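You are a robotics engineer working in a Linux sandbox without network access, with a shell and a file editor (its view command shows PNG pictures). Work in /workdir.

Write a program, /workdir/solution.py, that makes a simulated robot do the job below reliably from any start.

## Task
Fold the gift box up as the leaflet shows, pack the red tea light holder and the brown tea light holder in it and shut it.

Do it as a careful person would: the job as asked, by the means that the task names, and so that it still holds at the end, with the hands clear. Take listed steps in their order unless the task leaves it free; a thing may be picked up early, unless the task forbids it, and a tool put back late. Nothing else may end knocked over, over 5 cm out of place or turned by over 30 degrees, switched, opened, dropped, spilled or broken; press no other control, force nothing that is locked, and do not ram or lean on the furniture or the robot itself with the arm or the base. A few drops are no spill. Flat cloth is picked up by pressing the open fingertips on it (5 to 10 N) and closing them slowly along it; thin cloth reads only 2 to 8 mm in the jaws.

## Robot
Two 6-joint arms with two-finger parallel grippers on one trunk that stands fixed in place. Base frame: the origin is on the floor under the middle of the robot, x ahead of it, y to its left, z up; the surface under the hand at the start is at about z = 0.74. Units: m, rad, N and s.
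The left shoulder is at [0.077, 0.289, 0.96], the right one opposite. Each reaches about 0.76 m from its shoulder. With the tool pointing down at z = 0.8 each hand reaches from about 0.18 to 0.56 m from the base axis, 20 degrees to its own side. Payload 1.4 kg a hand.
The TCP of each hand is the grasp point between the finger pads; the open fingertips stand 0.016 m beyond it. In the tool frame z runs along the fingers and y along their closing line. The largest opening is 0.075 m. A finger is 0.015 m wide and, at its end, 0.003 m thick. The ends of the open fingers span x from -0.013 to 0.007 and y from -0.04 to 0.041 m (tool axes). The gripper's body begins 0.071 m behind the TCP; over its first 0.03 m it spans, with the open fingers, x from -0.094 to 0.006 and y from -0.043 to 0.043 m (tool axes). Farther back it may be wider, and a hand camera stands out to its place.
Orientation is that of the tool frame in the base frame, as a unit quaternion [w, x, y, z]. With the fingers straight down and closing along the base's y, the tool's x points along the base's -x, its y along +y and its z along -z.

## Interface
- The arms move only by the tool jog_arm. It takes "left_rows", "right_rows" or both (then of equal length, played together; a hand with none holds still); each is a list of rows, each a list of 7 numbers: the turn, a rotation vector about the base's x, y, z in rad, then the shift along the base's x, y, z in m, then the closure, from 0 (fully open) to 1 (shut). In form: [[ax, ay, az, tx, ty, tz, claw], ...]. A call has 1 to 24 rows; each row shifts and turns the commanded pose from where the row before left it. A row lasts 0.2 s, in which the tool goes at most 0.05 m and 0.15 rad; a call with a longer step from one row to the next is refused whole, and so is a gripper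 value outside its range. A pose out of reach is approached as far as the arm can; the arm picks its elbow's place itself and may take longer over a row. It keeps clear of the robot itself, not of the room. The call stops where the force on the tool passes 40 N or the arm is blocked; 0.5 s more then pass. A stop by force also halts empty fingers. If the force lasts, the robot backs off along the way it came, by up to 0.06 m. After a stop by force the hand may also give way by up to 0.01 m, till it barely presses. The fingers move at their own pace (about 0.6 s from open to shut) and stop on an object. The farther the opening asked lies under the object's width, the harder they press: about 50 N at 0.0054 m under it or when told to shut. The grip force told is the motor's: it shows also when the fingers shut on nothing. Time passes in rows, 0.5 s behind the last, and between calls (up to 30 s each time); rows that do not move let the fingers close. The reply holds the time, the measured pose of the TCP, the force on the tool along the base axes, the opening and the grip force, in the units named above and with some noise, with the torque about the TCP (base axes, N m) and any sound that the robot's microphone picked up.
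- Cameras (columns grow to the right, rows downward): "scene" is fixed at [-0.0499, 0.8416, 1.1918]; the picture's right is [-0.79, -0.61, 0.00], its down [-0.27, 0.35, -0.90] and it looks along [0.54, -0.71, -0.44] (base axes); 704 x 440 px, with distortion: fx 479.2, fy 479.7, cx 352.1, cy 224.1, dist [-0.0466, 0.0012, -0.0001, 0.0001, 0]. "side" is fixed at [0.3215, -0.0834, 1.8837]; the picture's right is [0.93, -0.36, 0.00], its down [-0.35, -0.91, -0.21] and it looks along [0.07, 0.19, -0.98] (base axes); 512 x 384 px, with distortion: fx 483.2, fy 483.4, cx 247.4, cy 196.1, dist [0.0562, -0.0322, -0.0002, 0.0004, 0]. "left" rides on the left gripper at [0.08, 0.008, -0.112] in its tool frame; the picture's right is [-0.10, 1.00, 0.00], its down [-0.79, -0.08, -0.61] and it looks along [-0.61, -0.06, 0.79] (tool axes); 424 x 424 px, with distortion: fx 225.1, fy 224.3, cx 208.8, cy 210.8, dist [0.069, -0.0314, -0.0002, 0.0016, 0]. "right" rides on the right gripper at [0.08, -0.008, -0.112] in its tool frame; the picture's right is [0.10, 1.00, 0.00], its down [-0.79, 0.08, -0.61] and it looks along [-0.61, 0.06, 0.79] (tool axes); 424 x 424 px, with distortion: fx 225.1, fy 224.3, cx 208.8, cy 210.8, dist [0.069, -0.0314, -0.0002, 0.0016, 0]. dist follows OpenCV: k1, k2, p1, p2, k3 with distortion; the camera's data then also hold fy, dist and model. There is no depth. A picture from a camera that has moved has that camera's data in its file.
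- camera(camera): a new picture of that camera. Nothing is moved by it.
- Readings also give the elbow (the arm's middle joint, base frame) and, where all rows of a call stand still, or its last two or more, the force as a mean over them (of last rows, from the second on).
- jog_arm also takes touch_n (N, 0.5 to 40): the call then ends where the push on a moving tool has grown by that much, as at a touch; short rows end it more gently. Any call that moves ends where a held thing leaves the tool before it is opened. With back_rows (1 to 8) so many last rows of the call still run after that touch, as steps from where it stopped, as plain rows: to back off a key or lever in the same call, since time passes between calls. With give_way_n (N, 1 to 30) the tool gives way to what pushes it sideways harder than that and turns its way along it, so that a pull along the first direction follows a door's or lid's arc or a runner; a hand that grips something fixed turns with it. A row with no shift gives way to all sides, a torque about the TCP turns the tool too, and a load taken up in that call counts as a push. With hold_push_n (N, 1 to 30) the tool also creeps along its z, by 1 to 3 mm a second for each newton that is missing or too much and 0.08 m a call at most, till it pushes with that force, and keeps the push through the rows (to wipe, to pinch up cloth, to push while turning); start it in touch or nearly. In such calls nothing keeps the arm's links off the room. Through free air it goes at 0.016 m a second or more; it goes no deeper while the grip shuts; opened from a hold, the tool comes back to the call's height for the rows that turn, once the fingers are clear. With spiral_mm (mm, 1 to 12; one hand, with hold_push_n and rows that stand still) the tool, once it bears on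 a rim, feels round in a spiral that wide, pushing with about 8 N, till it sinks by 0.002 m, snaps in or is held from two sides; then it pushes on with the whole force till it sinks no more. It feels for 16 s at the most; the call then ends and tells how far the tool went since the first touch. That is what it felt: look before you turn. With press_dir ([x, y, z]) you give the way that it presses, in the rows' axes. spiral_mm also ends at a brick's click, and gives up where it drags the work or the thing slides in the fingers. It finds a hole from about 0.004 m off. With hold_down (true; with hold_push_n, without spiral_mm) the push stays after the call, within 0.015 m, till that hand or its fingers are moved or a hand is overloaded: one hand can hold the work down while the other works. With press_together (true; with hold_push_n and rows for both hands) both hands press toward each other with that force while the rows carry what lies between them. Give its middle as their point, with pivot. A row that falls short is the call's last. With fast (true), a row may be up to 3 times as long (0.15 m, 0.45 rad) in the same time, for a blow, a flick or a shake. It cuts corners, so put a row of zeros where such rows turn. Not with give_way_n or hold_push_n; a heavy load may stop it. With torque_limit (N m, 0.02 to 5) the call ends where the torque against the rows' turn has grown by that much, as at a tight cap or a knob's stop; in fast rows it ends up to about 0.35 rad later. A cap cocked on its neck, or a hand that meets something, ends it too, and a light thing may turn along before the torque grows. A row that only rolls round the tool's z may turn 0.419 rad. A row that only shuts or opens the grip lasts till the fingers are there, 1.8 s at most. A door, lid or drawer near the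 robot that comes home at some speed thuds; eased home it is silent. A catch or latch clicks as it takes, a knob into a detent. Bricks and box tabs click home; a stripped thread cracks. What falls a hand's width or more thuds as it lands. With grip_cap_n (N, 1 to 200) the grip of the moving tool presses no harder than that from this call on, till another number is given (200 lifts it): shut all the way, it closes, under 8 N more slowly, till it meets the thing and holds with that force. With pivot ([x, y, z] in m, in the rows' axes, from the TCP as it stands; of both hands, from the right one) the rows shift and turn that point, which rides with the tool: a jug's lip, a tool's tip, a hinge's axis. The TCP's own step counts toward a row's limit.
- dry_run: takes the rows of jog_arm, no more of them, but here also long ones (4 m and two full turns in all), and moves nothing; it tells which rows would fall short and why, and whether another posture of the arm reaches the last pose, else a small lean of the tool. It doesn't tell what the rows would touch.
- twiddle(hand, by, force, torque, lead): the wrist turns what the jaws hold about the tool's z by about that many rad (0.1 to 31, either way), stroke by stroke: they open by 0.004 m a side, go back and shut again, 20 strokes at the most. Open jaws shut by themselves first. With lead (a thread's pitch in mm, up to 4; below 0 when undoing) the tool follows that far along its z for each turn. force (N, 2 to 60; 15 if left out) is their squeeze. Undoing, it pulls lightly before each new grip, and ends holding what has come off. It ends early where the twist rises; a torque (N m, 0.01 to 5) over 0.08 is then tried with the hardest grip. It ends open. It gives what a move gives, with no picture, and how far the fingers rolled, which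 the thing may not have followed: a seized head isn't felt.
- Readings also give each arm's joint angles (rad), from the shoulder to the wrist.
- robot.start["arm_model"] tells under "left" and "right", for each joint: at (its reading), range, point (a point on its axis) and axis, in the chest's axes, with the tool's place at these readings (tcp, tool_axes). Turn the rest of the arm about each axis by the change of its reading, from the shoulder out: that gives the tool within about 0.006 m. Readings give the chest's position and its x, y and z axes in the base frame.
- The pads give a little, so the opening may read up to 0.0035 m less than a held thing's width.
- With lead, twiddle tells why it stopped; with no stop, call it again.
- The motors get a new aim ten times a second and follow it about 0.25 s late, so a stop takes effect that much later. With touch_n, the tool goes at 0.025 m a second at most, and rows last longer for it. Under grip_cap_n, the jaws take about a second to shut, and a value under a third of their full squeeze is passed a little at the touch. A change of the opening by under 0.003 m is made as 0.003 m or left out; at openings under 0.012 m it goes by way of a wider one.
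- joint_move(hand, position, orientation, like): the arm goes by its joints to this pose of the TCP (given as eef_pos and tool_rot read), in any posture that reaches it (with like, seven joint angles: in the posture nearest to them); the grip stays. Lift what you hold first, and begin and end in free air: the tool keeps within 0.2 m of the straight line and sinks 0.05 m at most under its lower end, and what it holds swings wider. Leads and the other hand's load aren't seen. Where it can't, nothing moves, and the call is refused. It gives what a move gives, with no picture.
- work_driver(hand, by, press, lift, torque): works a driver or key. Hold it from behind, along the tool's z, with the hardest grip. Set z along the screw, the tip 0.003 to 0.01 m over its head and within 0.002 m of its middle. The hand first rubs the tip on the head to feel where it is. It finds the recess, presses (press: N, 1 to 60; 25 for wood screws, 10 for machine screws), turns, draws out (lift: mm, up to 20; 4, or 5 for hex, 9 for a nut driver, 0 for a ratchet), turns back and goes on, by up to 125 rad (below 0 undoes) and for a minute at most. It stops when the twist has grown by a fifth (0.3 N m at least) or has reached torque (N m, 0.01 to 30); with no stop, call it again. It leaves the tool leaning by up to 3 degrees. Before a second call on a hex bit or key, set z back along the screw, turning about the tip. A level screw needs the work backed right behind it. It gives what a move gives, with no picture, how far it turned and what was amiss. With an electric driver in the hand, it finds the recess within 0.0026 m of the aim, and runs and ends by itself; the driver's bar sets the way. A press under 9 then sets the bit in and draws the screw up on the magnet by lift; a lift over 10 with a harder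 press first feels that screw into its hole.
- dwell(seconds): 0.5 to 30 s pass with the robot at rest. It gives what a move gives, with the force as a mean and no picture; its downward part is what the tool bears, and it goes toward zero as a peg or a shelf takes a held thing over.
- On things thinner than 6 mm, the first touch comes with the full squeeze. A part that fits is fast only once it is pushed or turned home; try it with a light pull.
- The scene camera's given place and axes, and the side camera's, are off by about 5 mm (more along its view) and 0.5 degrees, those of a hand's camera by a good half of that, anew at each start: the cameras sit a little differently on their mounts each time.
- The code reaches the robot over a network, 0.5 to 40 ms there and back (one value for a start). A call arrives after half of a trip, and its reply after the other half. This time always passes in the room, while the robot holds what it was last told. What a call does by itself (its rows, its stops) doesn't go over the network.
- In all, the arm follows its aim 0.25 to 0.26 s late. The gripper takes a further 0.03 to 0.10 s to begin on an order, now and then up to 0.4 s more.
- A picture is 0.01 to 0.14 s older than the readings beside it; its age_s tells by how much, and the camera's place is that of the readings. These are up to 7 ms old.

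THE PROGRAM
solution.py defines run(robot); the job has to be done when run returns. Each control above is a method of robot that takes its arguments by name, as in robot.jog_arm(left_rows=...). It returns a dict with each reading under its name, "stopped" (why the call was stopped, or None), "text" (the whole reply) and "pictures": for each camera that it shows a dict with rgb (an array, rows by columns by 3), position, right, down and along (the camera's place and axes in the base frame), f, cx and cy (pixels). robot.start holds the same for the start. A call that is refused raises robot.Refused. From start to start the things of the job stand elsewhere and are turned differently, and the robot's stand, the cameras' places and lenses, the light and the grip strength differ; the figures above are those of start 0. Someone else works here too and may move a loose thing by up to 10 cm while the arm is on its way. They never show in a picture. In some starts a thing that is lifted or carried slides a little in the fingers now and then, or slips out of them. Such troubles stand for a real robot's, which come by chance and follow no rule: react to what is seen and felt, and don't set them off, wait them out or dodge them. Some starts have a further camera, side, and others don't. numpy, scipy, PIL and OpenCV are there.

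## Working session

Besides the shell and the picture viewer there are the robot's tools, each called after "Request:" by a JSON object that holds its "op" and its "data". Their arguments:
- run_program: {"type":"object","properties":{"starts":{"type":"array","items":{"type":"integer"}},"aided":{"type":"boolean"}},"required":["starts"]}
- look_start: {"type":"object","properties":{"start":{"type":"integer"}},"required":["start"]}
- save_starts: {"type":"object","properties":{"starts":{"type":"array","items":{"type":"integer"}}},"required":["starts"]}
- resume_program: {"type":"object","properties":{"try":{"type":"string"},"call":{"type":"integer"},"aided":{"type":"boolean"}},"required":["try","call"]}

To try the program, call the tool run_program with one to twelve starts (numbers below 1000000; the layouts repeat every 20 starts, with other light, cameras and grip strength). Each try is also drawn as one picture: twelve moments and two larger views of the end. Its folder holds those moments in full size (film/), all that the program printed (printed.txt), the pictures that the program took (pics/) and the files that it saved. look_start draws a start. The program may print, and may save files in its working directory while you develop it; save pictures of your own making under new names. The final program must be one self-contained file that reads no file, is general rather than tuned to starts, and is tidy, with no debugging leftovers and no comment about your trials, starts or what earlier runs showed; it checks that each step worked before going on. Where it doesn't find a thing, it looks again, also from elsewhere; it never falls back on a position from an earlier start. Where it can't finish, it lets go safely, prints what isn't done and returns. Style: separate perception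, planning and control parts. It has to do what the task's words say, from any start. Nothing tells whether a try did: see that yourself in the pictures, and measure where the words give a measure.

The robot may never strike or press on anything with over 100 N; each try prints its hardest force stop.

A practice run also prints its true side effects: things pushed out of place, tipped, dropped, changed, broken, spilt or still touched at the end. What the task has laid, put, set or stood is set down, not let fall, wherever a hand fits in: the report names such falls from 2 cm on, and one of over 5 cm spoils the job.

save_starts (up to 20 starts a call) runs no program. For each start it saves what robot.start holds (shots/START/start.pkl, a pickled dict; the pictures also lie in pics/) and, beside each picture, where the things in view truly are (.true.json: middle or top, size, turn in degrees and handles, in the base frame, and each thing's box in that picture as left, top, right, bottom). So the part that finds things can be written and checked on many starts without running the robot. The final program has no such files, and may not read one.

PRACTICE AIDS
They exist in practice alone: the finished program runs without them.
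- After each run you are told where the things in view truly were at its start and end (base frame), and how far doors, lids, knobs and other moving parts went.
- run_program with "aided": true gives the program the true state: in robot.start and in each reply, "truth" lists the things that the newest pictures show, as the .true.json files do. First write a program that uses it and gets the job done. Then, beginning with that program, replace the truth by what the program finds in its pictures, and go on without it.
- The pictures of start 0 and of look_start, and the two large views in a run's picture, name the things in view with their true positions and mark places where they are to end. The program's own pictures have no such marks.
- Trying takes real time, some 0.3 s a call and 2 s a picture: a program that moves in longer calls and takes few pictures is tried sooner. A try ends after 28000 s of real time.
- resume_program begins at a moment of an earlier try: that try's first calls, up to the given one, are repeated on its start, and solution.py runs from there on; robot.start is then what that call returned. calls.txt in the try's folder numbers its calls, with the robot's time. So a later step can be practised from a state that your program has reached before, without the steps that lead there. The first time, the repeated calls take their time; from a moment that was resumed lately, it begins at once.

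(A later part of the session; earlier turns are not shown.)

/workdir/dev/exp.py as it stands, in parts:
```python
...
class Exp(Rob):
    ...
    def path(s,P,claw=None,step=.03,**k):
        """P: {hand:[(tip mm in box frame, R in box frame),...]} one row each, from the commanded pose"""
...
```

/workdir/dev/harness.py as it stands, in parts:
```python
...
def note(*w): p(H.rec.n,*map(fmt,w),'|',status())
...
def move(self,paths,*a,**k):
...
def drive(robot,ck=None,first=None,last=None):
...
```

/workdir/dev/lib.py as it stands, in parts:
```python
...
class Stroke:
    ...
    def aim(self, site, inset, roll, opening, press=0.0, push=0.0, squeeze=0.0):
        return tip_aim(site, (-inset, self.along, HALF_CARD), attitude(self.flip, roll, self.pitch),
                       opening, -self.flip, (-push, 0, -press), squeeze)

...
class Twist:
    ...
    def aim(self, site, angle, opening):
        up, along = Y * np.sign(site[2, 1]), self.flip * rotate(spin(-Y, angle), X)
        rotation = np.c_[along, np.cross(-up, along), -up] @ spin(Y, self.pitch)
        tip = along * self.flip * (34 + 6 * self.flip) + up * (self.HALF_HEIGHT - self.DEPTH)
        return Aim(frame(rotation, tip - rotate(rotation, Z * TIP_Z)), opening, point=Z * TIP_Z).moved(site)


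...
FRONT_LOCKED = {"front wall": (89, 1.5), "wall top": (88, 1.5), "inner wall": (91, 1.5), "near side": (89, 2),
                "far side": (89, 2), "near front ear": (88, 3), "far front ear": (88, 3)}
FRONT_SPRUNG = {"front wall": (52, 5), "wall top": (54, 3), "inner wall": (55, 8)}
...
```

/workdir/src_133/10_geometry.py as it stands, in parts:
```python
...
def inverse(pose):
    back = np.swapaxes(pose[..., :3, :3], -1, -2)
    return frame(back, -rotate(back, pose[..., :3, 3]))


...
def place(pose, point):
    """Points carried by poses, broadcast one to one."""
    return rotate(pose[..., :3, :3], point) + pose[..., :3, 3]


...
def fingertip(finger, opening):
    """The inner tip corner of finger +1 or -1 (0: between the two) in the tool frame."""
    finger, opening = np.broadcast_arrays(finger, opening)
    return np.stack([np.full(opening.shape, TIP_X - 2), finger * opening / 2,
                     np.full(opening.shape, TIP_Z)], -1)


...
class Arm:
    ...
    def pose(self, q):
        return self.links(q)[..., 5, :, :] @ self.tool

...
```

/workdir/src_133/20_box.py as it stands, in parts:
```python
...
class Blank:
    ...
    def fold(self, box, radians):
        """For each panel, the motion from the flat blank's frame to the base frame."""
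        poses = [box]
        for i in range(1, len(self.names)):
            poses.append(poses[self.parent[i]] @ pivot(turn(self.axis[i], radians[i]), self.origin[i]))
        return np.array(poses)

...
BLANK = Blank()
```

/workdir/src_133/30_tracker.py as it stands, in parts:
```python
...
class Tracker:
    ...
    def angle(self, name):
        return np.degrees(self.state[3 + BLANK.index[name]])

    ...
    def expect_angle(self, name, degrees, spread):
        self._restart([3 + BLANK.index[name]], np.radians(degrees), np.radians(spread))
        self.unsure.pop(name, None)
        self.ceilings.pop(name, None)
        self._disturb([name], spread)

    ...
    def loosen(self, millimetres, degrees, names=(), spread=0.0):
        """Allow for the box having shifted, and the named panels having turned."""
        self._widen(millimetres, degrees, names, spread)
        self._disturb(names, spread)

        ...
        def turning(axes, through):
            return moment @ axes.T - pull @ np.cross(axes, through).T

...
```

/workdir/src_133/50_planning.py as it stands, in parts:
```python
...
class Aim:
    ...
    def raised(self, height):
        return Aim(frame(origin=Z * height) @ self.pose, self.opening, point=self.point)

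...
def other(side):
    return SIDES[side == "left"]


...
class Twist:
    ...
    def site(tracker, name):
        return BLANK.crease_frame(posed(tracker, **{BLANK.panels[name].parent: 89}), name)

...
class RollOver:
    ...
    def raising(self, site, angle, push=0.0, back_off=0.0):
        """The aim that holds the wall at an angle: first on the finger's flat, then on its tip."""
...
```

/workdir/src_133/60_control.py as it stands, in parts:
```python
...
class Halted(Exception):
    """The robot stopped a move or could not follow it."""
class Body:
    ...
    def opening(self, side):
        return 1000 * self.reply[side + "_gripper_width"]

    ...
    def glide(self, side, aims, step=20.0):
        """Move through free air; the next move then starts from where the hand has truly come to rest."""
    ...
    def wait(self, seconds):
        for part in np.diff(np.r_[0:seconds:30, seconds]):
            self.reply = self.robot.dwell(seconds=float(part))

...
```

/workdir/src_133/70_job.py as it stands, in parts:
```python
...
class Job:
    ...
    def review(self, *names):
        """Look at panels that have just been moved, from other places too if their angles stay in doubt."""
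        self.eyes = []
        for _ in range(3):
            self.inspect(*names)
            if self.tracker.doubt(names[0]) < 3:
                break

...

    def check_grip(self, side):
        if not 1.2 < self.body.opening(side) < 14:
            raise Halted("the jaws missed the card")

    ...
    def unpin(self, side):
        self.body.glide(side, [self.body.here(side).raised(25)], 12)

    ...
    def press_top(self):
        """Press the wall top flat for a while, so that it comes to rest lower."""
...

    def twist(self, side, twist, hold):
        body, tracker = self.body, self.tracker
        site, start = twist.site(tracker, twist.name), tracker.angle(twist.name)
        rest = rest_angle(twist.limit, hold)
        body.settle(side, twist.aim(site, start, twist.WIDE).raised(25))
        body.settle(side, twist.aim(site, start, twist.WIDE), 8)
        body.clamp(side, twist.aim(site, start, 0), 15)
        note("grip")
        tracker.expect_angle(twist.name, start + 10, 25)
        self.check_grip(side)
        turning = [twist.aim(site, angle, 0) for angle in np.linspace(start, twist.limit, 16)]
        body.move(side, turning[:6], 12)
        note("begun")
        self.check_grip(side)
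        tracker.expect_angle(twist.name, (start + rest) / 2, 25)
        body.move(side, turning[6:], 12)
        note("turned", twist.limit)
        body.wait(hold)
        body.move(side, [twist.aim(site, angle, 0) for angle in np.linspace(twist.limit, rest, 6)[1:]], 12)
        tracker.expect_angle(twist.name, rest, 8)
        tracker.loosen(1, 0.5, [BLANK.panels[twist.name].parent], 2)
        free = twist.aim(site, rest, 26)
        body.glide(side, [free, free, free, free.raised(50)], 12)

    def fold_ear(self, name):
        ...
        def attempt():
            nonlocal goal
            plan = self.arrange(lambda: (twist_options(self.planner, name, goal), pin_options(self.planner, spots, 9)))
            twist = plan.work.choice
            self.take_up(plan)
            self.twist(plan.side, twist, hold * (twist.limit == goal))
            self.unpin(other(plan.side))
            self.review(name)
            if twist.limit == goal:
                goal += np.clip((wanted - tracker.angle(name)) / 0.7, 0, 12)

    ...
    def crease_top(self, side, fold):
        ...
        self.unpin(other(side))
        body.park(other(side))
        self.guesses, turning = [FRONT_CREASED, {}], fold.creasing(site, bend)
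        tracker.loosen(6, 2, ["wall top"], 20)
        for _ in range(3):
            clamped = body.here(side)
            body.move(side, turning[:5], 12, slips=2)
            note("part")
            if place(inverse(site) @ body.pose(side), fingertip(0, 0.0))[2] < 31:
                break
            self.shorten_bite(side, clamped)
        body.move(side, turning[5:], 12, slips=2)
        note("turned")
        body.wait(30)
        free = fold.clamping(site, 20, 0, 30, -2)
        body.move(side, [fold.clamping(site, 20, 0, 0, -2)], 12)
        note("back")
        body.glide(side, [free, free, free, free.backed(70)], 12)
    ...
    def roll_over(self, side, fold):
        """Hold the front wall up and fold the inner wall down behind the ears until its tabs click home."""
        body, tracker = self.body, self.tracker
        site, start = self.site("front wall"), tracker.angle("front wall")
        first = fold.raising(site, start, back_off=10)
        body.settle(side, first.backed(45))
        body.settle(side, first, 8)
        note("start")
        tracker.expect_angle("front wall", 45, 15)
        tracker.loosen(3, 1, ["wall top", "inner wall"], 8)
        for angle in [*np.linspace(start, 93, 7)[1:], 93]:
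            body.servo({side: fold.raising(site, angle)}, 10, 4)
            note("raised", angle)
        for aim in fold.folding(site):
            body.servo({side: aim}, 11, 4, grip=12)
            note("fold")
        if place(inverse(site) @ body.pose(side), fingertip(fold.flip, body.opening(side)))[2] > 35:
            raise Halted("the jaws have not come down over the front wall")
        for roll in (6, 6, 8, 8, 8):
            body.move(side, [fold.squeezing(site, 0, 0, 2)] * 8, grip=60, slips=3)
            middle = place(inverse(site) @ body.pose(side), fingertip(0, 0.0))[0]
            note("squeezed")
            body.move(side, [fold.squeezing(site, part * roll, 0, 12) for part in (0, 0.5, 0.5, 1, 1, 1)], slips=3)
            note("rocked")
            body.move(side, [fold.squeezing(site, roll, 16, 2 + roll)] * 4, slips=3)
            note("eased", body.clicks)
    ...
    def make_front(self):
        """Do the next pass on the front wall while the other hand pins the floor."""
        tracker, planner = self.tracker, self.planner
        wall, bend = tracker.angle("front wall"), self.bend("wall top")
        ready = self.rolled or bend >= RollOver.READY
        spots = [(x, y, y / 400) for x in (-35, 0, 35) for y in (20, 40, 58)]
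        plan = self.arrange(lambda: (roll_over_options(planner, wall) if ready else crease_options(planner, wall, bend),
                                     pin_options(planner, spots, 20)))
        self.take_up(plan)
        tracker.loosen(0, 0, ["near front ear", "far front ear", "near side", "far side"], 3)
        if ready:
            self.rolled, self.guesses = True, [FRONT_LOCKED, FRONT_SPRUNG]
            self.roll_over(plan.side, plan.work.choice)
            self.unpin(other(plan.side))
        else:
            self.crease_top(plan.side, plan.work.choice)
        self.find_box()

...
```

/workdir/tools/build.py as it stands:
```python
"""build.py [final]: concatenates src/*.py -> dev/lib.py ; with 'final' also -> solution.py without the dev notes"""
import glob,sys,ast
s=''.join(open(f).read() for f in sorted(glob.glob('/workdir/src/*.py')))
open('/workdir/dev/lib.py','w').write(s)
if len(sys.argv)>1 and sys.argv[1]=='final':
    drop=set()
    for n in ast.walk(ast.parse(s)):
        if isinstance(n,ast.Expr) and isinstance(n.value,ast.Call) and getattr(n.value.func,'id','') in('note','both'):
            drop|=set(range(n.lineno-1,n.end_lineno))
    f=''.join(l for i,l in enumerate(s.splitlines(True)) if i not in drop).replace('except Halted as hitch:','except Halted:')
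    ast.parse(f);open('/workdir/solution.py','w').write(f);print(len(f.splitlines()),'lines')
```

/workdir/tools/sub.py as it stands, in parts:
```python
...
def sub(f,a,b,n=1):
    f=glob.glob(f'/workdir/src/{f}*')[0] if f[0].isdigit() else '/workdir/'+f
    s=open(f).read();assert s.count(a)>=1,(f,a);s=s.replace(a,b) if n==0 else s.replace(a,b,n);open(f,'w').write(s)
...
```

```bash
cd /workdir && PYTHONPATH=tools python3 - <<'E'
from sub import *
sub('70','''    def twist(self, side, twist, hold):
        body, tracker = self.body, self.tracker
''','''    def twist(self, side, twist, hold):
        """Turn an ear in and let it go again; tells whether it caught on something and pried the jaws open."""
        body, tracker = self.body, self.tracker
''')
sub('70','''        turning = [twist.aim(site, angle, 0) for angle in np.linspace(start, twist.limit, 16)]
        body.move(side, turning[:6], 12)
        note("begun")
        self.check_grip(side)
        tracker.expect_angle(twist.name, (start + rest) / 2, 25)
        body.move(side, turning[6:], 12)
        note("turned", twist.limit)
        body.wait(hold)
        body.move(side, [twist.aim(site, angle, 0) for angle in np.linspace(twist.limit, rest, 6)[1:]], 12)
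        tracker.expect_angle(twist.name, rest, 8)
        tracker.loosen(1, 0.5, [BLANK.panels[twist.name].parent], 2)
        free = twist.aim(site, rest, 26)
        body.glide(side, [free, free, free, free.raised(50)], 12)
''','''        turning, snug = [twist.aim(site, a, 0) for a in np.linspace(start, twist.limit, 16)], body.opening(side)
        body.move(side, turning[:6], 12)
        note("begun", snug, body.opening(side))
        caught = body.opening(side) > snug + 1.5
        if caught:
            rest = start
            body.move(side, turning[4::-1], 12, slips=3)
        else:
            self.check_grip(side)
            tracker.expect_angle(twist.name, (start + rest) / 2, 25)
            body.move(side, turning[6:], 12)
            note("turned", twist.limit)
            body.wait(hold)
            body.move(side, [twist.aim(site, angle, 0) for angle in np.linspace(twist.limit, rest, 6)[1:]], 12)
        tracker.expect_angle(twist.name, rest, 8)
        tracker.loosen(1 + 9 * caught, 0.5 + 3 * caught, [BLANK.panels[twist.name].parent], 2 + 3 * caught)
        free = twist.aim(site, rest, 26)
        body.glide(side, [free, free, free, free.raised(50)], 12)
        return caught
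''')
sub('70','''            self.twist(plan.side, twist, hold * (twist.limit == goal))
            self.unpin(other(plan.side))
            self.review(name)
            if twist.limit == goal:
''','''            caught = self.twist(plan.side, twist, hold * (twist.limit == goal))
            self.unpin(other(plan.side))
            self.review(name)
            if caught and "front" in name:
                self.press_top()
            elif twist.limit == goal:
''')
sub('70','''        site, start = self.site("front wall"), tracker.angle("front wall")
        first = fold.raising(site, start, back_off=10)
''','''        site, start = self.site("front wall"), min(tracker.angle("front wall"), 90 if self.rolled else 15)
        first, self.rolled = fold.raising(site, start, back_off=10), True
''')
sub('70','''            note("raised", angle)
''','''            note("raised", angle)
        if self.height(side, fold.flip) > 44:
            raise Halted("the finger has slipped onto the wall top")
        self.guesses = [FRONT_LOCKED, FRONT_SPRUNG]
''')
sub('70','''        if place(inverse(site) @ body.pose(side), fingertip(fold.flip, body.opening(side)))[2] > 35:
''','''        if self.height(side, fold.flip) > 35:
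''')
sub('70','''            if place(inverse(site) @ body.pose(side), fingertip(0, 0.0))[2] < 31:
''','''            if self.height(side) < 31:
''')
sub('70','''            self.rolled, self.guesses = True, [FRONT_LOCKED, FRONT_SPRUNG]
''','')
sub('70','''    def check_grip(self, side):
''','''    def height(self, side, finger=0):
        """How high a fingertip, or else the middle between both, stands above the box's floor."""
        return place(inverse(self.tracker.box) @ self.body.pose(side), fingertip(finger, self.body.opening(side)))[2]

    def check_grip(self, side):
''')
E
grep -n "def fingertip" -A6 src/10_geometry.py; grep -n "def crease_frame" -A10 src/20_box.py; python3 tools/build.py; cat > solution.py <<'E'
import sys;sys.path.insert(0,'/workdir/dev')
from harness import *
@guarded
def run(robot):
    if robot.start['clock']<1000: drive(robot,'133_start191/ck270.pkl','E1','R')
    else: drive(robot,'133_start196/ck402.pkl','R','R')
E
```

```text
124:def fingertip(finger, opening):
125-    """The inner tip corner of finger +1 or -1 (0: between the two) in the tool frame."""
126-    finger, opening = np.broadcast_arrays(finger, opening)
127-    return np.stack([np.full(opening.shape, TIP_X - 2), finger * opening / 2,
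128-                     np.full(opening.shape, TIP_Z)], -1)
129-
130-
107:    def crease_frame(self, poses, name):
108-        """Frame on a crease, fixed to the parent panel: x outward, y along the crease, z inward."""
109-        i = self.index[name]
110-        axes = np.c_[self.outward[i], -self.axis[i], Z]
111-        return poses[self.parent[i]] @ frame(axes, self.origin[i])
112-
113-    def first_hit(self, poses, eye, targets):
114-        """The panel that each sight line meets first (-1: none), and the share of the way there."""
115-        back = inverse(poses)
116-        start = place(back, eye)[:, None]
117-        way = carry(back, targets) - start
```

Request:
{"op": "resume_program", "data": {"try": "133_start191", "call": 270, "aided": true}}

```text
start 191: the program ran to its end; ended at 1723 s after 337 calls; force stops 0; side effects: none; picture: runs/134_start191/film.png
truly, at the start (base frame, m): gift box middle [0.389, 0.175, 0.741], turned 4.0 degrees; tea light holder middle [0.292, -0.126, 0.749], turned 93.0 degrees; gift box inside top [0.389, 0.177, 0.743], turned 4.0 degrees; tea light holder middle [0.441, -0.125, 0.749], turned 115.0 degrees; gift box back wall middle [0.382, 0.281, 0.741], turned to -0.0 degrees (shut 90.0, open 0.0); gift box left back ear middle [0.272, 0.273, 0.741], turned to 0.0 degrees (shut 90.0, open 0.0); gift box left side middle [0.279, 0.168, 0.741], turned to 0.0 degrees (shut 90.0, open 0.0); gift box lid middle [0.375, 0.381, 0.741], turned to 0.0 degrees (shut 90.0, open 0.0); gift box right back ear middle [0.492, 0.288, 0.741], turned to 0.0 degrees (shut 90.0, open 0.0); gift box right side middle [0.5, 0.183, 0.741], turned to 0.0 degrees (shut 90.0, open 0.0); gift box left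 lid wing middle [0.274, 0.377, 0.741], turned to 0.0 degrees (shut 90.0, open 0.0); maple band middle [0.325, -0.243, 0.746], turned -90.0 degrees; gift box right lid wing middle [0.475, 0.391, 0.741], turned to 0.0 degrees (shut 90.0, open 0.0); gift box leaflet middle [0.627, 0.223, 0.887], turned -87.0 degrees; mill head middle [0.435, -0.243, 0.759], turned -90.0 degrees; gift box inner wall middle [0.4, 0.016, 0.741], turned to 0.0 degrees (shut 90.0, open 0.0)
truly, at the end (base frame, m): gift box middle [0.327, 0.043, 0.741], turned 15.0 degrees; tea light holder middle [0.285, -0.399, 0.749], turned -102.0 degrees; gift box inside top [0.327, 0.045, 0.743], turned 15.0 degrees; tea light holder middle [0.515, -0.168, 0.749], turned 116.0 degrees; gift box right back ear middle [0.365, 0.135, 0.765], turned to 87.9 degrees (shut 90.0, open 0.0); gift box left back ear middle [0.249, 0.105, 0.766], turned to 87.8 degrees (shut 90.0, open 0.0); gift box wall top middle [0.347, -0.033, 0.789], turned to 91.1 degrees (shut 90.0, open 0.0); gift box right side middle [0.411, 0.065, 0.766], turned to 90.0 degrees (shut 90.0, open 0.0); gift box left side middle [0.243, 0.021, 0.766], turned to 89.3 degrees (shut 90.0, open 0.0); gift box inner wall middle [0.346, -0.029, 0.766], turned to 88.1 degrees (shut 90.0, open 0.0); gift box back wall middle [0.3, 0.146, 0.742], turned to 0.0 degrees (shut 90.0, open 0.0); gift box front wall middle [0.348, -0.036, 0.766], turned to 89.4 degrees (shut 90.0, open 0.0); gift box right front ear middle [0.403, -0.018, 0.766], turned to 89.6 degrees (shut 90.0, open 0.0); gift box left front ear middle [0.292, -0.047, 0.766], turned to 89.6 degrees (shut 90.0, open 0.0); mill collar middle [0.355, -0.338, 0.748], turned -90.0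 degrees; gift box lid middle [0.275, 0.243, 0.742], turned to -0.0 degrees (shut 90.0, open 0.0)
truly, parts that move: gift box back wall turns from 90 (shut) to 0 (open) degrees: -0 at the start, -1.3 to 0.8 on the way, 0 at the end; gift box left back ear turns from 90 (shut) to 0 (open) degrees: 0 at the start, -24.3 to 147.3 on the way, 87.8 at the end; gift box left side turns from 90 (shut) to 0 (open) degrees: 0 at the start, 0 to 144.8 on the way, 89.3 at the end; gift box lid turns from 90 (shut) to 0 (open) degrees: 0 at the start, -0.6 to 0.4 on the way, -0 at the end; gift box right back ear turns from 90 (shut) to 0 (open) degrees: 0 at the start, -27.9 to 147.7 on the way, 87.9 at the end; gift box right side turns from 90 (shut) to 0 (open) degrees: 0 at the start, 0 to 148.1 on the way, 90 at the end; gift box left lid wing turns from 90 (shut) to 0 (open) degrees: 0 at the start, 0 to 0.1 on the way, 0.1 at the end; gift box right lid wing turns from 90 (shut) to 0 (open) degrees: 0 at the start, 0 to 0.1 on the way, 0.1 at the end
```

```bash
cd /workdir && grep -v " look \| in -\?[0-9]\| fold \| raised " runs/134_start191/out.txt | sed 's/the commanded pose is now the measured one//; s/ *err \[.*//; s/ [LR]B[0-9?-]*//g; s/Twist(name=//' | cut -c1-140 | tail -50
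```

```text
347 begun 2.7 2.7 | r [-59.5 -86.3  30.7] F[ 0 -1  2] f3 w3 g11 | L88 R88? LF71 T10 RF-13?
348 turned 140 | r [-67.6 -53.9  32.7] F[ 0 -1  2] f14 w3 g11 | L87 R88? LF139 T10 RF-13?
358 === MARK E1 t 1091 L87 R88 LF83 T11 RF-13 (348, 182, 1, 3.0, 0)
358 slide left Pinch(name='far side', flip=1, pitch=0, along=0) [312. 131.] 0.0 0.8 | r [-133.  -100.2  181.1] F[0 0 0] f6 w75 g0 | L87 R88?
371 plan right 0.8 'far front ear', flip=1, pitch=0, limit=140) [  0.  184.    1.5] | l [ 40.2 -38.6 129.7] F[0 0 0] f7 w74 g0 | L87 R88 LF8
388 grip | r [  96.7 -119.2   30.4] F[0 0 0] f3 w2 g16 | L87? R89 LF83? T11 RF-13
389 begun 2.4 2.4 | r [  61.8 -111.3   31.2] F[0 0 0] f8 w2 g16 | L87? R89 LF83 T11 RF36
390 turned 140 | r [ 59.2 -43.4  31.9] F[ 0 -2  1] f14 w2 g16 | L87? R89 LF83 T11 RF138
400 === MARK E2 t 1191 L87 R89 LF83 T11 RF83 (323, 135, 1, 0.0, 0)
400 slide left Pinch(name='far side', flip=1, pitch=0, along=0) [330. 131.] -0.0 0.8 | l [ 37.9  42.3 180.4] F[0 0 0] f4 w75 g0 | L87 R89 LF
410 plan left 0.8 'near back ear', flip=-1, pitch=0, limit=148) [   4.  -105.     1.5] | l [ 45.8 -36.9 133.6] F[0 0 0] f2 w74 g0 | L86 R89 
424 grip | l [-91.6 106.   32.1] F[0 0 0] f1 w2 g25 | L88 R89 LF83 T11 RF83
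425 begun 2.4 2.4 | l [-67.9  98.7  32.8] F[0 0 0] f3 w2 g24 | L89 R89 LF83 T11 RF83
426 turned 148 | l [-68.8  52.9  34.1] F[ 0  0 -4] f3 w2 g25 | L89 R89 LF83 T11 RF83
436 === MARK E3 t 1294 L87 R89 LF83 T11 RF83 (338, 131, 1, 0.0, 0)
436 plan left 0.8 'far back ear', flip=1, pitch=0, limit=148) [   4.  -105.     1.5] | l [-32.1   5.2 142.6] F[0 0 0] f3 w75 g0 | L87 R89 LF
450 grip | l [ 94.9 117.5  30.8] F[0 0 1] f1 w3 g10 | L87 R90 LF83 T11 RF82
451 begun 2.7 2.7 | l [ 60.7 108.6  32.4] F[0 0 0] f1 w3 g9 | L87 R89 LF83 T11 RF82
452 turned 148 | l [65.  42.9 30.9] F[0 0 2] f3 w3 g9 | L87 R89 LF83 T11 RF82
462 === MARK E4 t 1372 L87 R89 LF83 T11 RF82 (337, 130, 1, 0.0, 0)
462 slide left Pinch(name='near side', flip=-1, pitch=0, along=0) [330.  98.] 15.0 0.7 | r [ 48.9 -24.5 130.5] F[0 0 0] f1 w75 g0 | L87 R89 
473 plan right 0.6 RollOver(flip=-1, pitch=-12, along=-13, roll=-42, turn=40) [ 4.  20.   1.5] | l [-33.  -32.  129.4] F[0 0 0] f5 w74 g0 | 
485 start | r [ -13.  -195.4    3.9] F[0 0 0] f0 w30 g0 | L87 R89 LF83 T11 RF82
487 under | r [ -13.1 -172.8    1.7] F[0 0 2] f3 w30 g0 | L87 R89 LF83 T12 RF82
492 lifted | r [ -12.3 -118.7   76.3] F[-1  2  1] f3 w30 g2 | L86 R86 I7 F48 LF83 T28 RF84
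500 clamped | r [ -12.4 -120.    24.3] F[ 0 -1  1] f3 w2 g51 | L86 R86 F32 LF83 T17 RF83
504 part | r [ -12.4 -123.9   15.8] F[ 0 -1 -8] f8 w3 g51 | L86 R86 I-2 F20 LF83 T60 RF83
505 turned | r [ -12.1 -126.4    5.1] F[  1   0 -12] f16 w2 g51 | L86 R86 I12 LF83 T116 RF82
507 back | r [ -13.6 -126.1   15.2] F[0 1 0] f4 w2 g51 | L86 R86 I2 F13 LF83 T76 RF82
510 carry right 0.9 Grasp(foot=array([ 439.3, -131.8,  740. ]), yaw=135, pitch=0, slanted=False) Grasp(foot=array([ 505., -170.,  740.]), ya
514 holder [-5.3  6.3  0. ] | r [  48.3 -253.9   89.6] F[0 0 0] f2 w75 g0 | L86? R86? F14 LF83 T69 RF82
517 holder [-1.3  1.8  0. ] | r [  43.7 -247.7   42.3] F[0 0 0] f1 w75 g0 | L86? R86? F14 LF83 T69 RF82
520 down | r [  40.  -244.1    6.1] F[ 0  0 -2] f5 w75 g0 | L86? R86? F14 LF83 T69 RF82
521 gripped | r [  40.9 -244.4    6.1] F[0 0 0] f2 w56 g31 | L86? R86? F14 LF83 T69 RF82
529 set | r [ 103.2 -308.     7.2] F[ 0  0 -4] f3 w56 g30 | L86? R86? F14 LF83? T69 RF82
532 carry right 0.8 Grasp(foot=array([ 282.8, -138.2,  740. ]), yaw=165, pitch=0, slanted=False) Grasp(foot=array([ 280., -395.,  740.]), ya
536 holder [ 0.5 11.   0. ] | r [-106.3 -218.4   87.9] F[0 0 0] f2 w75 g0 | L86 R86? F14 LF83 T69 RF82
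539 holder [-0.9 -0.9  0. ] | r [-101.1 -207.6   43.2] F[0 0 0] f1 w75 g0 | L86 R86? F14 LF83 T69 RF82
541 down | r [-104.3 -207.3    5.9] F[ 0  0 -1] f2 w75 g0 | L86 R86? F14 LF83 T69 RF82
542 gripped | r [-103.7 -208.7    6.4] F[0 0 0] f1 w56 g30 | L86 R86? F14 LF83 T69 RF82
549 set | r [-182.4 -464.     6.4] F[ 1  0 -3] f4 w56 g30 | L86? R86? F14? LF83? T69? RF82?
552 slide left Pinch(name='near side', flip=-1, pitch=0, along=0) [330.  32.] 15.0 0.4 | r [-141.5 -451.8  190.4] F[0 0 0] f2 w74 g0 | L86? 
562 plan right 0.5 RollOver(flip=-1, pitch=12, along=0, roll=-42, turn=0.0) [ 0.  54.8  4. ] | l [-26.8 -33.3 129.8] F[0 0 0] f2 w74 g0 | L8
575 start | r [  -0.5 -127.4    4.5] F[0 0 0] f2 w74 g0 | L87 R86 F13 LF83 T69 RF82
592 squeezed | r [ -4.8 -77.5   9.4] F[1 2 0] f5 w8 g51 | L89 R90 I110 F90 LF90 T71 RF90
593 rocked | r [ -5.1 -78.1   9.6] F[ 1  1 -9] f15 w9 g51 | L89 R91 I106 F90 LF90 T74 RF90
594 eased 2 | r [ -0.9 -83.5   4.7] F[ 1  3 -5] f7 w16 g1 | L89 R90 I97 F90 LF90 T82 RF90
600 pressed 2 | r [  2.1 -79.8  50.7] F[ 0  0 -1] f7 w0 g36 | L89 R90 I88 F89 LF90 T91 RF90
606 === MARK R t 1722 L89 R90 I88 F89 LF90 T91 RF90 (327, 43, 0, 15.0, 0)
wall 427 MB 361 clock 1721.6 n 607
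```

```bash
cd /workdir && ls && cat solution.py | head -40
```

```text
dev
final_a.py
final_b.py
final_c.py
final_d.py
final_e.py
pics
runs
shots
solution.py
src
src_050
src_067
src_068
src_069
src_087
src_099
src_102
src_103
src_112
src_122
src_126
src_133
start0
tools
view
import sys;sys.path.insert(0,'/workdir/dev')
from harness import *
@guarded
def run(robot):
    if robot.start['clock']<1000: drive(robot,'133_start191/ck270.pkl','E1','R')
    else: drive(robot,'133_start196/ck402.pkl','R','R')
```

Request:
{"op": "resume_program", "data": {"try": "133_start196", "call": 402, "aided": true}}

```text
start 196: the program ran to its end; ended at 1312 s after 82 calls; force stops 0; side effects: none; picture: runs/135_start196/film.png
truly, at the start (base frame, m): gift box middle [0.411, -0.018, 0.741], turned 19.0 degrees; tea light holder middle [0.388, -0.309, 0.749], turned 144.0 degrees; gift box inside top [0.41, -0.017, 0.743], turned 19.0 degrees; tea light holder middle [0.286, -0.263, 0.749], turned 14.0 degrees; pyramid post middle [0.39, 0.442, 0.8], turned -90.0 degrees; turned tree middle [0.295, 0.477, 0.765], turned -90.0 degrees; pyramid post middle [0.39, 0.502, 0.8], turned -90.0 degrees; gift box lid flap middle [0.314, 0.268, 0.741], turned to 0.0 degrees (shut 90.0, open 0.0); turned tree middle [0.295, 0.537, 0.765], turned -90.0 degrees; pyramid post middle [0.39, 0.562, 0.8], turned -90.0 degrees; mill collar middle [0.355, -0.488, 0.748], turned -90.0 degrees; gift box lid middle [0.345, 0.177, 0.741], turned to 0.0 degrees (shut 90.0, open 0.0); gift box right lid wing middle [0.439, 0.212, 0.741], turned to 0.0 degrees (shut 90.0, open 0.0); turned tree middle [0.295, 0.597, 0.765], turned -90.0 degrees; top cross middle [0.492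, 0.492, 0.745], turned -90.0 degrees; pyramid post middle [0.39, 0.622, 0.8], turned -90.0 degrees
truly, at the end (base frame, m): gift box middle [0.354, -0.035, 0.741], turned 14.0 degrees; tea light holder middle [0.388, -0.309, 0.749], turned 144.0 degrees; gift box inside top [0.353, -0.033, 0.743], turned 14.0 degrees; tea light holder middle [0.277, -0.271, 0.749], turned 15.0 degrees; mill collar middle [0.355, -0.488, 0.748], turned -90.0 degrees; gift box wall top middle [0.372, -0.111, 0.79], turned to 86.3 degrees (shut 90.0, open 0.0); gift box right back ear middle [0.393, 0.056, 0.765], turned to 88.1 degrees (shut 90.0, open 0.0); gift box left back ear middle [0.277, 0.029, 0.766], turned to 87.4 degrees (shut 90.0, open 0.0); gift box right side middle [0.438, -0.014, 0.766], turned to 90.1 degrees (shut 90.0, open 0.0); gift box left side middle [0.269, -0.055, 0.766], turned to 89.0 degrees (shut 90.0, open 0.0); gift box inner wall middle [0.371, -0.107, 0.766], turned to 92.9 degrees (shut 90.0, open 0.0); maple band middle [0.325, -0.393, 0.746], turned -90.0 degrees; gift box front wall middle [0.373, -0.114, 0.766], turned to 89.4 degrees (shut 90.0, open 0.0); gift box back wall middle [0.329, 0.068, 0.742], turned to 0.0 degrees (shut 90.0, open 0.0); gift box right front ear middle [0.428, -0.097, 0.765], turned to 89.6 degrees (shut 90.0, open 0.0); gift box left front ear middle [0.316, -0.124, 0.766], turned to 89.6 degrees (shut 90.0, open 0.0)
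truly, parts that move: gift box lid flap turns from 90 (shut) to 0 (open) degrees: 0 at the start, 0 to 0 on the way, 0 at the end; gift box lid turns from 90 (shut) to 0 (open) degrees: 0 at the start, -0.4 to 0.2 on the way, -0 at the end; gift box right lid wing turns from 90 (shut) to 0 (open) degrees: 0 at the start, 0 to 0.2 on the way, 0.2 at the end; gift box left side turns from 90 (shut) to 0 (open) degrees: 0 at the start, 0 to 143.3 on the way, 89 at the end; gift box left front ear turns from 90 (shut) to 0 (open) degrees: -0 at the start, -20.3 to 139.4 on the way, 89.6 at the end; gift box left lid wing turns from 90 (shut) to 0 (open) degrees: 0 at the start, 0 to 0 on the way, 0 at the end; gift box left back ear turns from 90 (shut) to 0 (open) degrees: 0 at the start, -20.3 to 146.6 on the way, 87.4 at the end; gift box back wall turns from 90 (shut) to 0 (open) degrees: -0 at the start, -0.4 to 0.9 on the way, 0 at the end
```

```bash
cd /workdir && python3 tools/build.py final && cp solution.py final_f.py && cp -r src src_136 && wc -l solution.py && awk 'length>120' solution.py | wc -l && grep -nE "note\(|both\(|truth|start [0-9]+|trial|run [0-9]+|open\(|pickle|debug" solution.py | head; python3 -m pyflakes solution.py 2>/dev/null | head; python3 -c "import ast;ast.parse(open('solution.py').read())"; grep -n "^import\|^from" solution.py
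```

```text
2815 lines
2815 solution.py
0
775:        trials = np.arange(max(middle - reach, lowest), min(middle + reach, highest), step)
776:        trial, merits = state.copy(), -((trials - expected) / spread) ** 2 * 2
777:        for k, trial[3 + i] in enumerate(np.radians(trials)):
778:            poses = inverse(self._box(trial)) @ self.panel_poses(trial)
781:        best = trials[merits.argmax()]
782:        return best, merits.max() - merits[abs(trials - best) > 7].max(initial=-np.inf)
882:            trial = deepcopy(self)
883:            trial.expect_box(motion @ self.box, 30, 6)
884:            outcomes.append((sum(trial.observe(view, search=70) * trial.quality for view in showing), trial))
7:import re
8:from contextlib import suppress
9:from copy import deepcopy
10:from dataclasses import dataclass, field, replace
11:from functools import partial
12:from itertools import product
14:import cv2
15:import numpy as np
16:from scipy.ndimage import binary_dilation, binary_opening, distance_transform_edt, map_coordinates, minimum_filter1d
17:from scipy.spatial import cKDTree
18:from scipy.spatial.transform import Rotation
```

```bash
cd /workdir && diff final_e.py final_f.py
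```

```text
1201a1202,1210
>     def footing(self, motions=np.eye(4)):
>         """How far the box's floor and its weight lie inside the table's edge, now or after each motion."""
>         balance = place(self.tracker.panel_poses()[BLANK.face_panel], BLANK.face_point).mean(0)
>         return carry(motions, [self.tracker.box[:3, 3], balance])[..., 0].min(-1) - self.room.front
> 
>     def peril(self):
>         """A cost for leaving the box where it is, should it have crept towards the table's edge."""
>         return max(62 - self.footing(), 0) / 20
> 
1206c1215
<         return self.merits(plan.side, [option])[0] > 0
---
>         return self.merits(plan.side, [option])[0] > 0 and self.peril() < 0.5
1288a1298,1303
>     def stance(self, site, pose, opening):
>         """The inset and the roll at which a hand stands."""
>         local = inverse(site) @ pose
>         x, _, z = self.flip * local[:3, 1]
>         return -place(local, fingertip(-self.flip, opening))[0], np.degrees(np.arctan2(z, x))
> 
1507c1522
< def relocation(planner, works, helps, to_beat):
---
> def relocation(planner, works, helps, to_beat, shunned=()):
1510a1526
>     It is drawn away from the shunned points.
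1520,1521c1536
<     balance = place(tracker.panel_poses()[BLANK.face_panel], BLANK.face_point).mean(0)
<     motions = motions[carry(motions, [box[:3, 3], balance])[..., 0].min(1) > planner.room.front + 70]
---
>     motions = motions[planner.footing(motions) > 70]
1529c1544,1546
<     effort += np.maximum(planner.room.front + 100 - place(motions, balance)[:, 0], 0) / 150
---
>     effort += np.maximum(100 - planner.footing(motions), 0) / 150
>     for point in shunned:
>         effort -= np.linalg.norm((carry(motions, edges) - point)[..., :2], axis=-1).min(1).clip(0, 200) / 200
1663a1681,1684
>     def round_flap(self, site):
>         """A point on the way up from the stop, far enough out for the fingers not to hook under the flap."""
>         return self.stop(site).backed(70)
> 
1681c1702
<         aims = [tuck.stop(site, 0, 15).raised(60), tuck.stop(site, 3), tuck.clear(site),
---
>         aims = [tuck.stop(site, 0, 15).raised(60), tuck.stop(site, 3), tuck.round_flap(site), tuck.clear(site),
2161a2183
>                 self.room.furnish(self.loose_holders())
2165a2188,2191
>     def height(self, side, finger=0):
>         """How high a fingertip, or else the middle between both, stands above the box's floor."""
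>         return place(inverse(self.tracker.box) @ self.body.pose(side), fingertip(finger, self.body.opening(side)))[2]
> 
2178c2204,2205
<         goal = motion @ tracker.box
---
>         goal, before = motion @ tracker.box, tracker.box
>         packed = [holder for holder in self.holders.values() if self.in_box(holder)]
2192a2220,2221
>         for holder in packed:
>             holder.foot = place(tracker.box @ inverse(before), holder.foot)
2217c2246,2247
<             if plan.merit >= ample:
---
>             merit = plan.merit - self.planner.peril()
>             if merit >= ample:
2219,2220c2249,2250
<             move = relocation(self.planner, *ways(), max(plan.merit + 0.15, -1))
<             best = move[1].merit if move else plan.merit
---
>             move = relocation(self.planner, *ways(), max(merit + 0.15, -1))
>             best = move[1].merit if move else merit
2258c2288
<         steep, press = start > stroke.STEEP, stroke.press
---
>         steep, press, halted = start > stroke.STEEP, stroke.press, False
2267,2268c2297
<             inset = -place(inverse(site) @ body.pose(side), fingertip(-stroke.flip, body.opening(side)))[0]
<             aims = []
---
>             inset, aims = stroke.stance(site, body.pose(side), body.opening(side))[0], []
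2272,2276c2301,2309
<             body.move(side, aims, 12, slips=2)
<             held = hold if angle > goal - 1 or name == "wall top" else 12
<             body.wait(held)
<             body.move(side, [stroke.aim(site, inset, roll * 0.7, min(body.opening(side) + 25, OPEN), 12),
<                              stroke.aim(site, inset, 0, OPEN, 8)], 12)
---
>             try:
>                 body.move(side, aims, 12, slips=2)
>                 held = hold if angle > goal - 1 or name == "wall top" else 12
>                 body.wait(held)
>             except Halted:      # the jaws still have to open wide and stand upright, or they carry the blank off
>                 inset, roll = stroke.stance(site, body.pose(side), body.opening(side))
>                 halted, press = True, 4
>             body.move(side, [stroke.aim(site, inset, roll * 0.7, min(body.opening(side) + 25, OPEN), min(press, 12)),
>                              stroke.aim(site, inset, 0, OPEN, min(press, 8))], 12, slips=2)
2278d2310
<             halted = False
2305c2337
<             elif self.bend(name) < start + (0.5 if reached else 5):
---
>             elif not reached or self.bend(name) < start + 0.5:
2335a2368
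>         """Turn an ear in and let it go again; tells whether it caught on something and pried the jaws open."""
2344c2377
<         turning = [twist.aim(site, angle, 0) for angle in np.linspace(start, twist.limit, 16)]
---
>         turning, snug = [twist.aim(site, a, 0) for a in np.linspace(start, twist.limit, 16)], body.opening(side)
2346,2350c2379,2388
<         self.check_grip(side)
<         tracker.expect_angle(twist.name, (start + rest) / 2, 25)
<         body.move(side, turning[6:], 12)
<         body.wait(hold)
<         body.move(side, [twist.aim(site, angle, 0) for angle in np.linspace(twist.limit, rest, 6)[1:]], 12)
---
>         caught = body.opening(side) > snug + 1.5
>         if caught:
>             rest = start
>             body.move(side, turning[4::-1], 12, slips=3)
>         else:
>             self.check_grip(side)
>             tracker.expect_angle(twist.name, (start + rest) / 2, 25)
>             body.move(side, turning[6:], 12)
>             body.wait(hold)
>             body.move(side, [twist.aim(site, angle, 0) for angle in np.linspace(twist.limit, rest, 6)[1:]], 12)
2352c2390
<         tracker.loosen(1, 0.5, [BLANK.panels[twist.name].parent], 2)
---
>         tracker.loosen(1 + 9 * caught, 0.5 + 3 * caught, [BLANK.panels[twist.name].parent], 2 + 3 * caught)
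2354a2393
>         return caught
2368c2407
<             self.twist(plan.side, twist, hold * (twist.limit == goal))
---
>             caught = self.twist(plan.side, twist, hold * (twist.limit == goal))
2371c2410,2412
<             if twist.limit == goal:
---
>             if caught and "front" in name:
>                 self.press_top()
>             elif twist.limit == goal:
2405c2446
<             if place(inverse(site) @ body.pose(side), fingertip(0, 0.0))[2] < 31:
---
>             if self.height(side) < 31:
2428,2429c2469,2470
<         site, start = self.site("front wall"), tracker.angle("front wall")
<         first = fold.raising(site, start, back_off=10)
---
>         site, start = self.site("front wall"), min(tracker.angle("front wall"), 90 if self.rolled else 15)
>         first, self.rolled = fold.raising(site, start, back_off=10), True
2435a2477,2479
>         if self.height(side, fold.flip) > 44:
>             raise Halted("the finger has slipped onto the wall top")
>         self.guesses = [FRONT_LOCKED, FRONT_SPRUNG]
2438c2482
<         if place(inverse(site) @ body.pose(side), fingertip(fold.flip, body.opening(side)))[2] > 35:
---
>         if self.height(side, fold.flip) > 35:
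2467d2510
<             self.rolled, self.guesses = True, [FRONT_LOCKED, FRONT_SPRUNG]
2608c2651,2656
<             raise Unfinished(f"the {colour} tea light holder is out of reach")
---
>             self.room.furnish(self.loose_holders())
>             sets = grasp_options(self.planner, box_spots(self.tracker, self.others(colour)), 0, Grasp.LOOSE)
>             move = relocation(self.planner, sets, None, -1, [self.holders[colour].foot])
>             if not move:
>                 raise Unfinished(f"the {colour} tea light holder is out of reach")
>             self.slide(*move)
2649c2697
<         body.glide(front, [body.here(front).backed(25), tuck.clear(site)], 12)
---
>         body.glide(front, [tuck.round_flap(site), tuck.clear(site)], 12)
```

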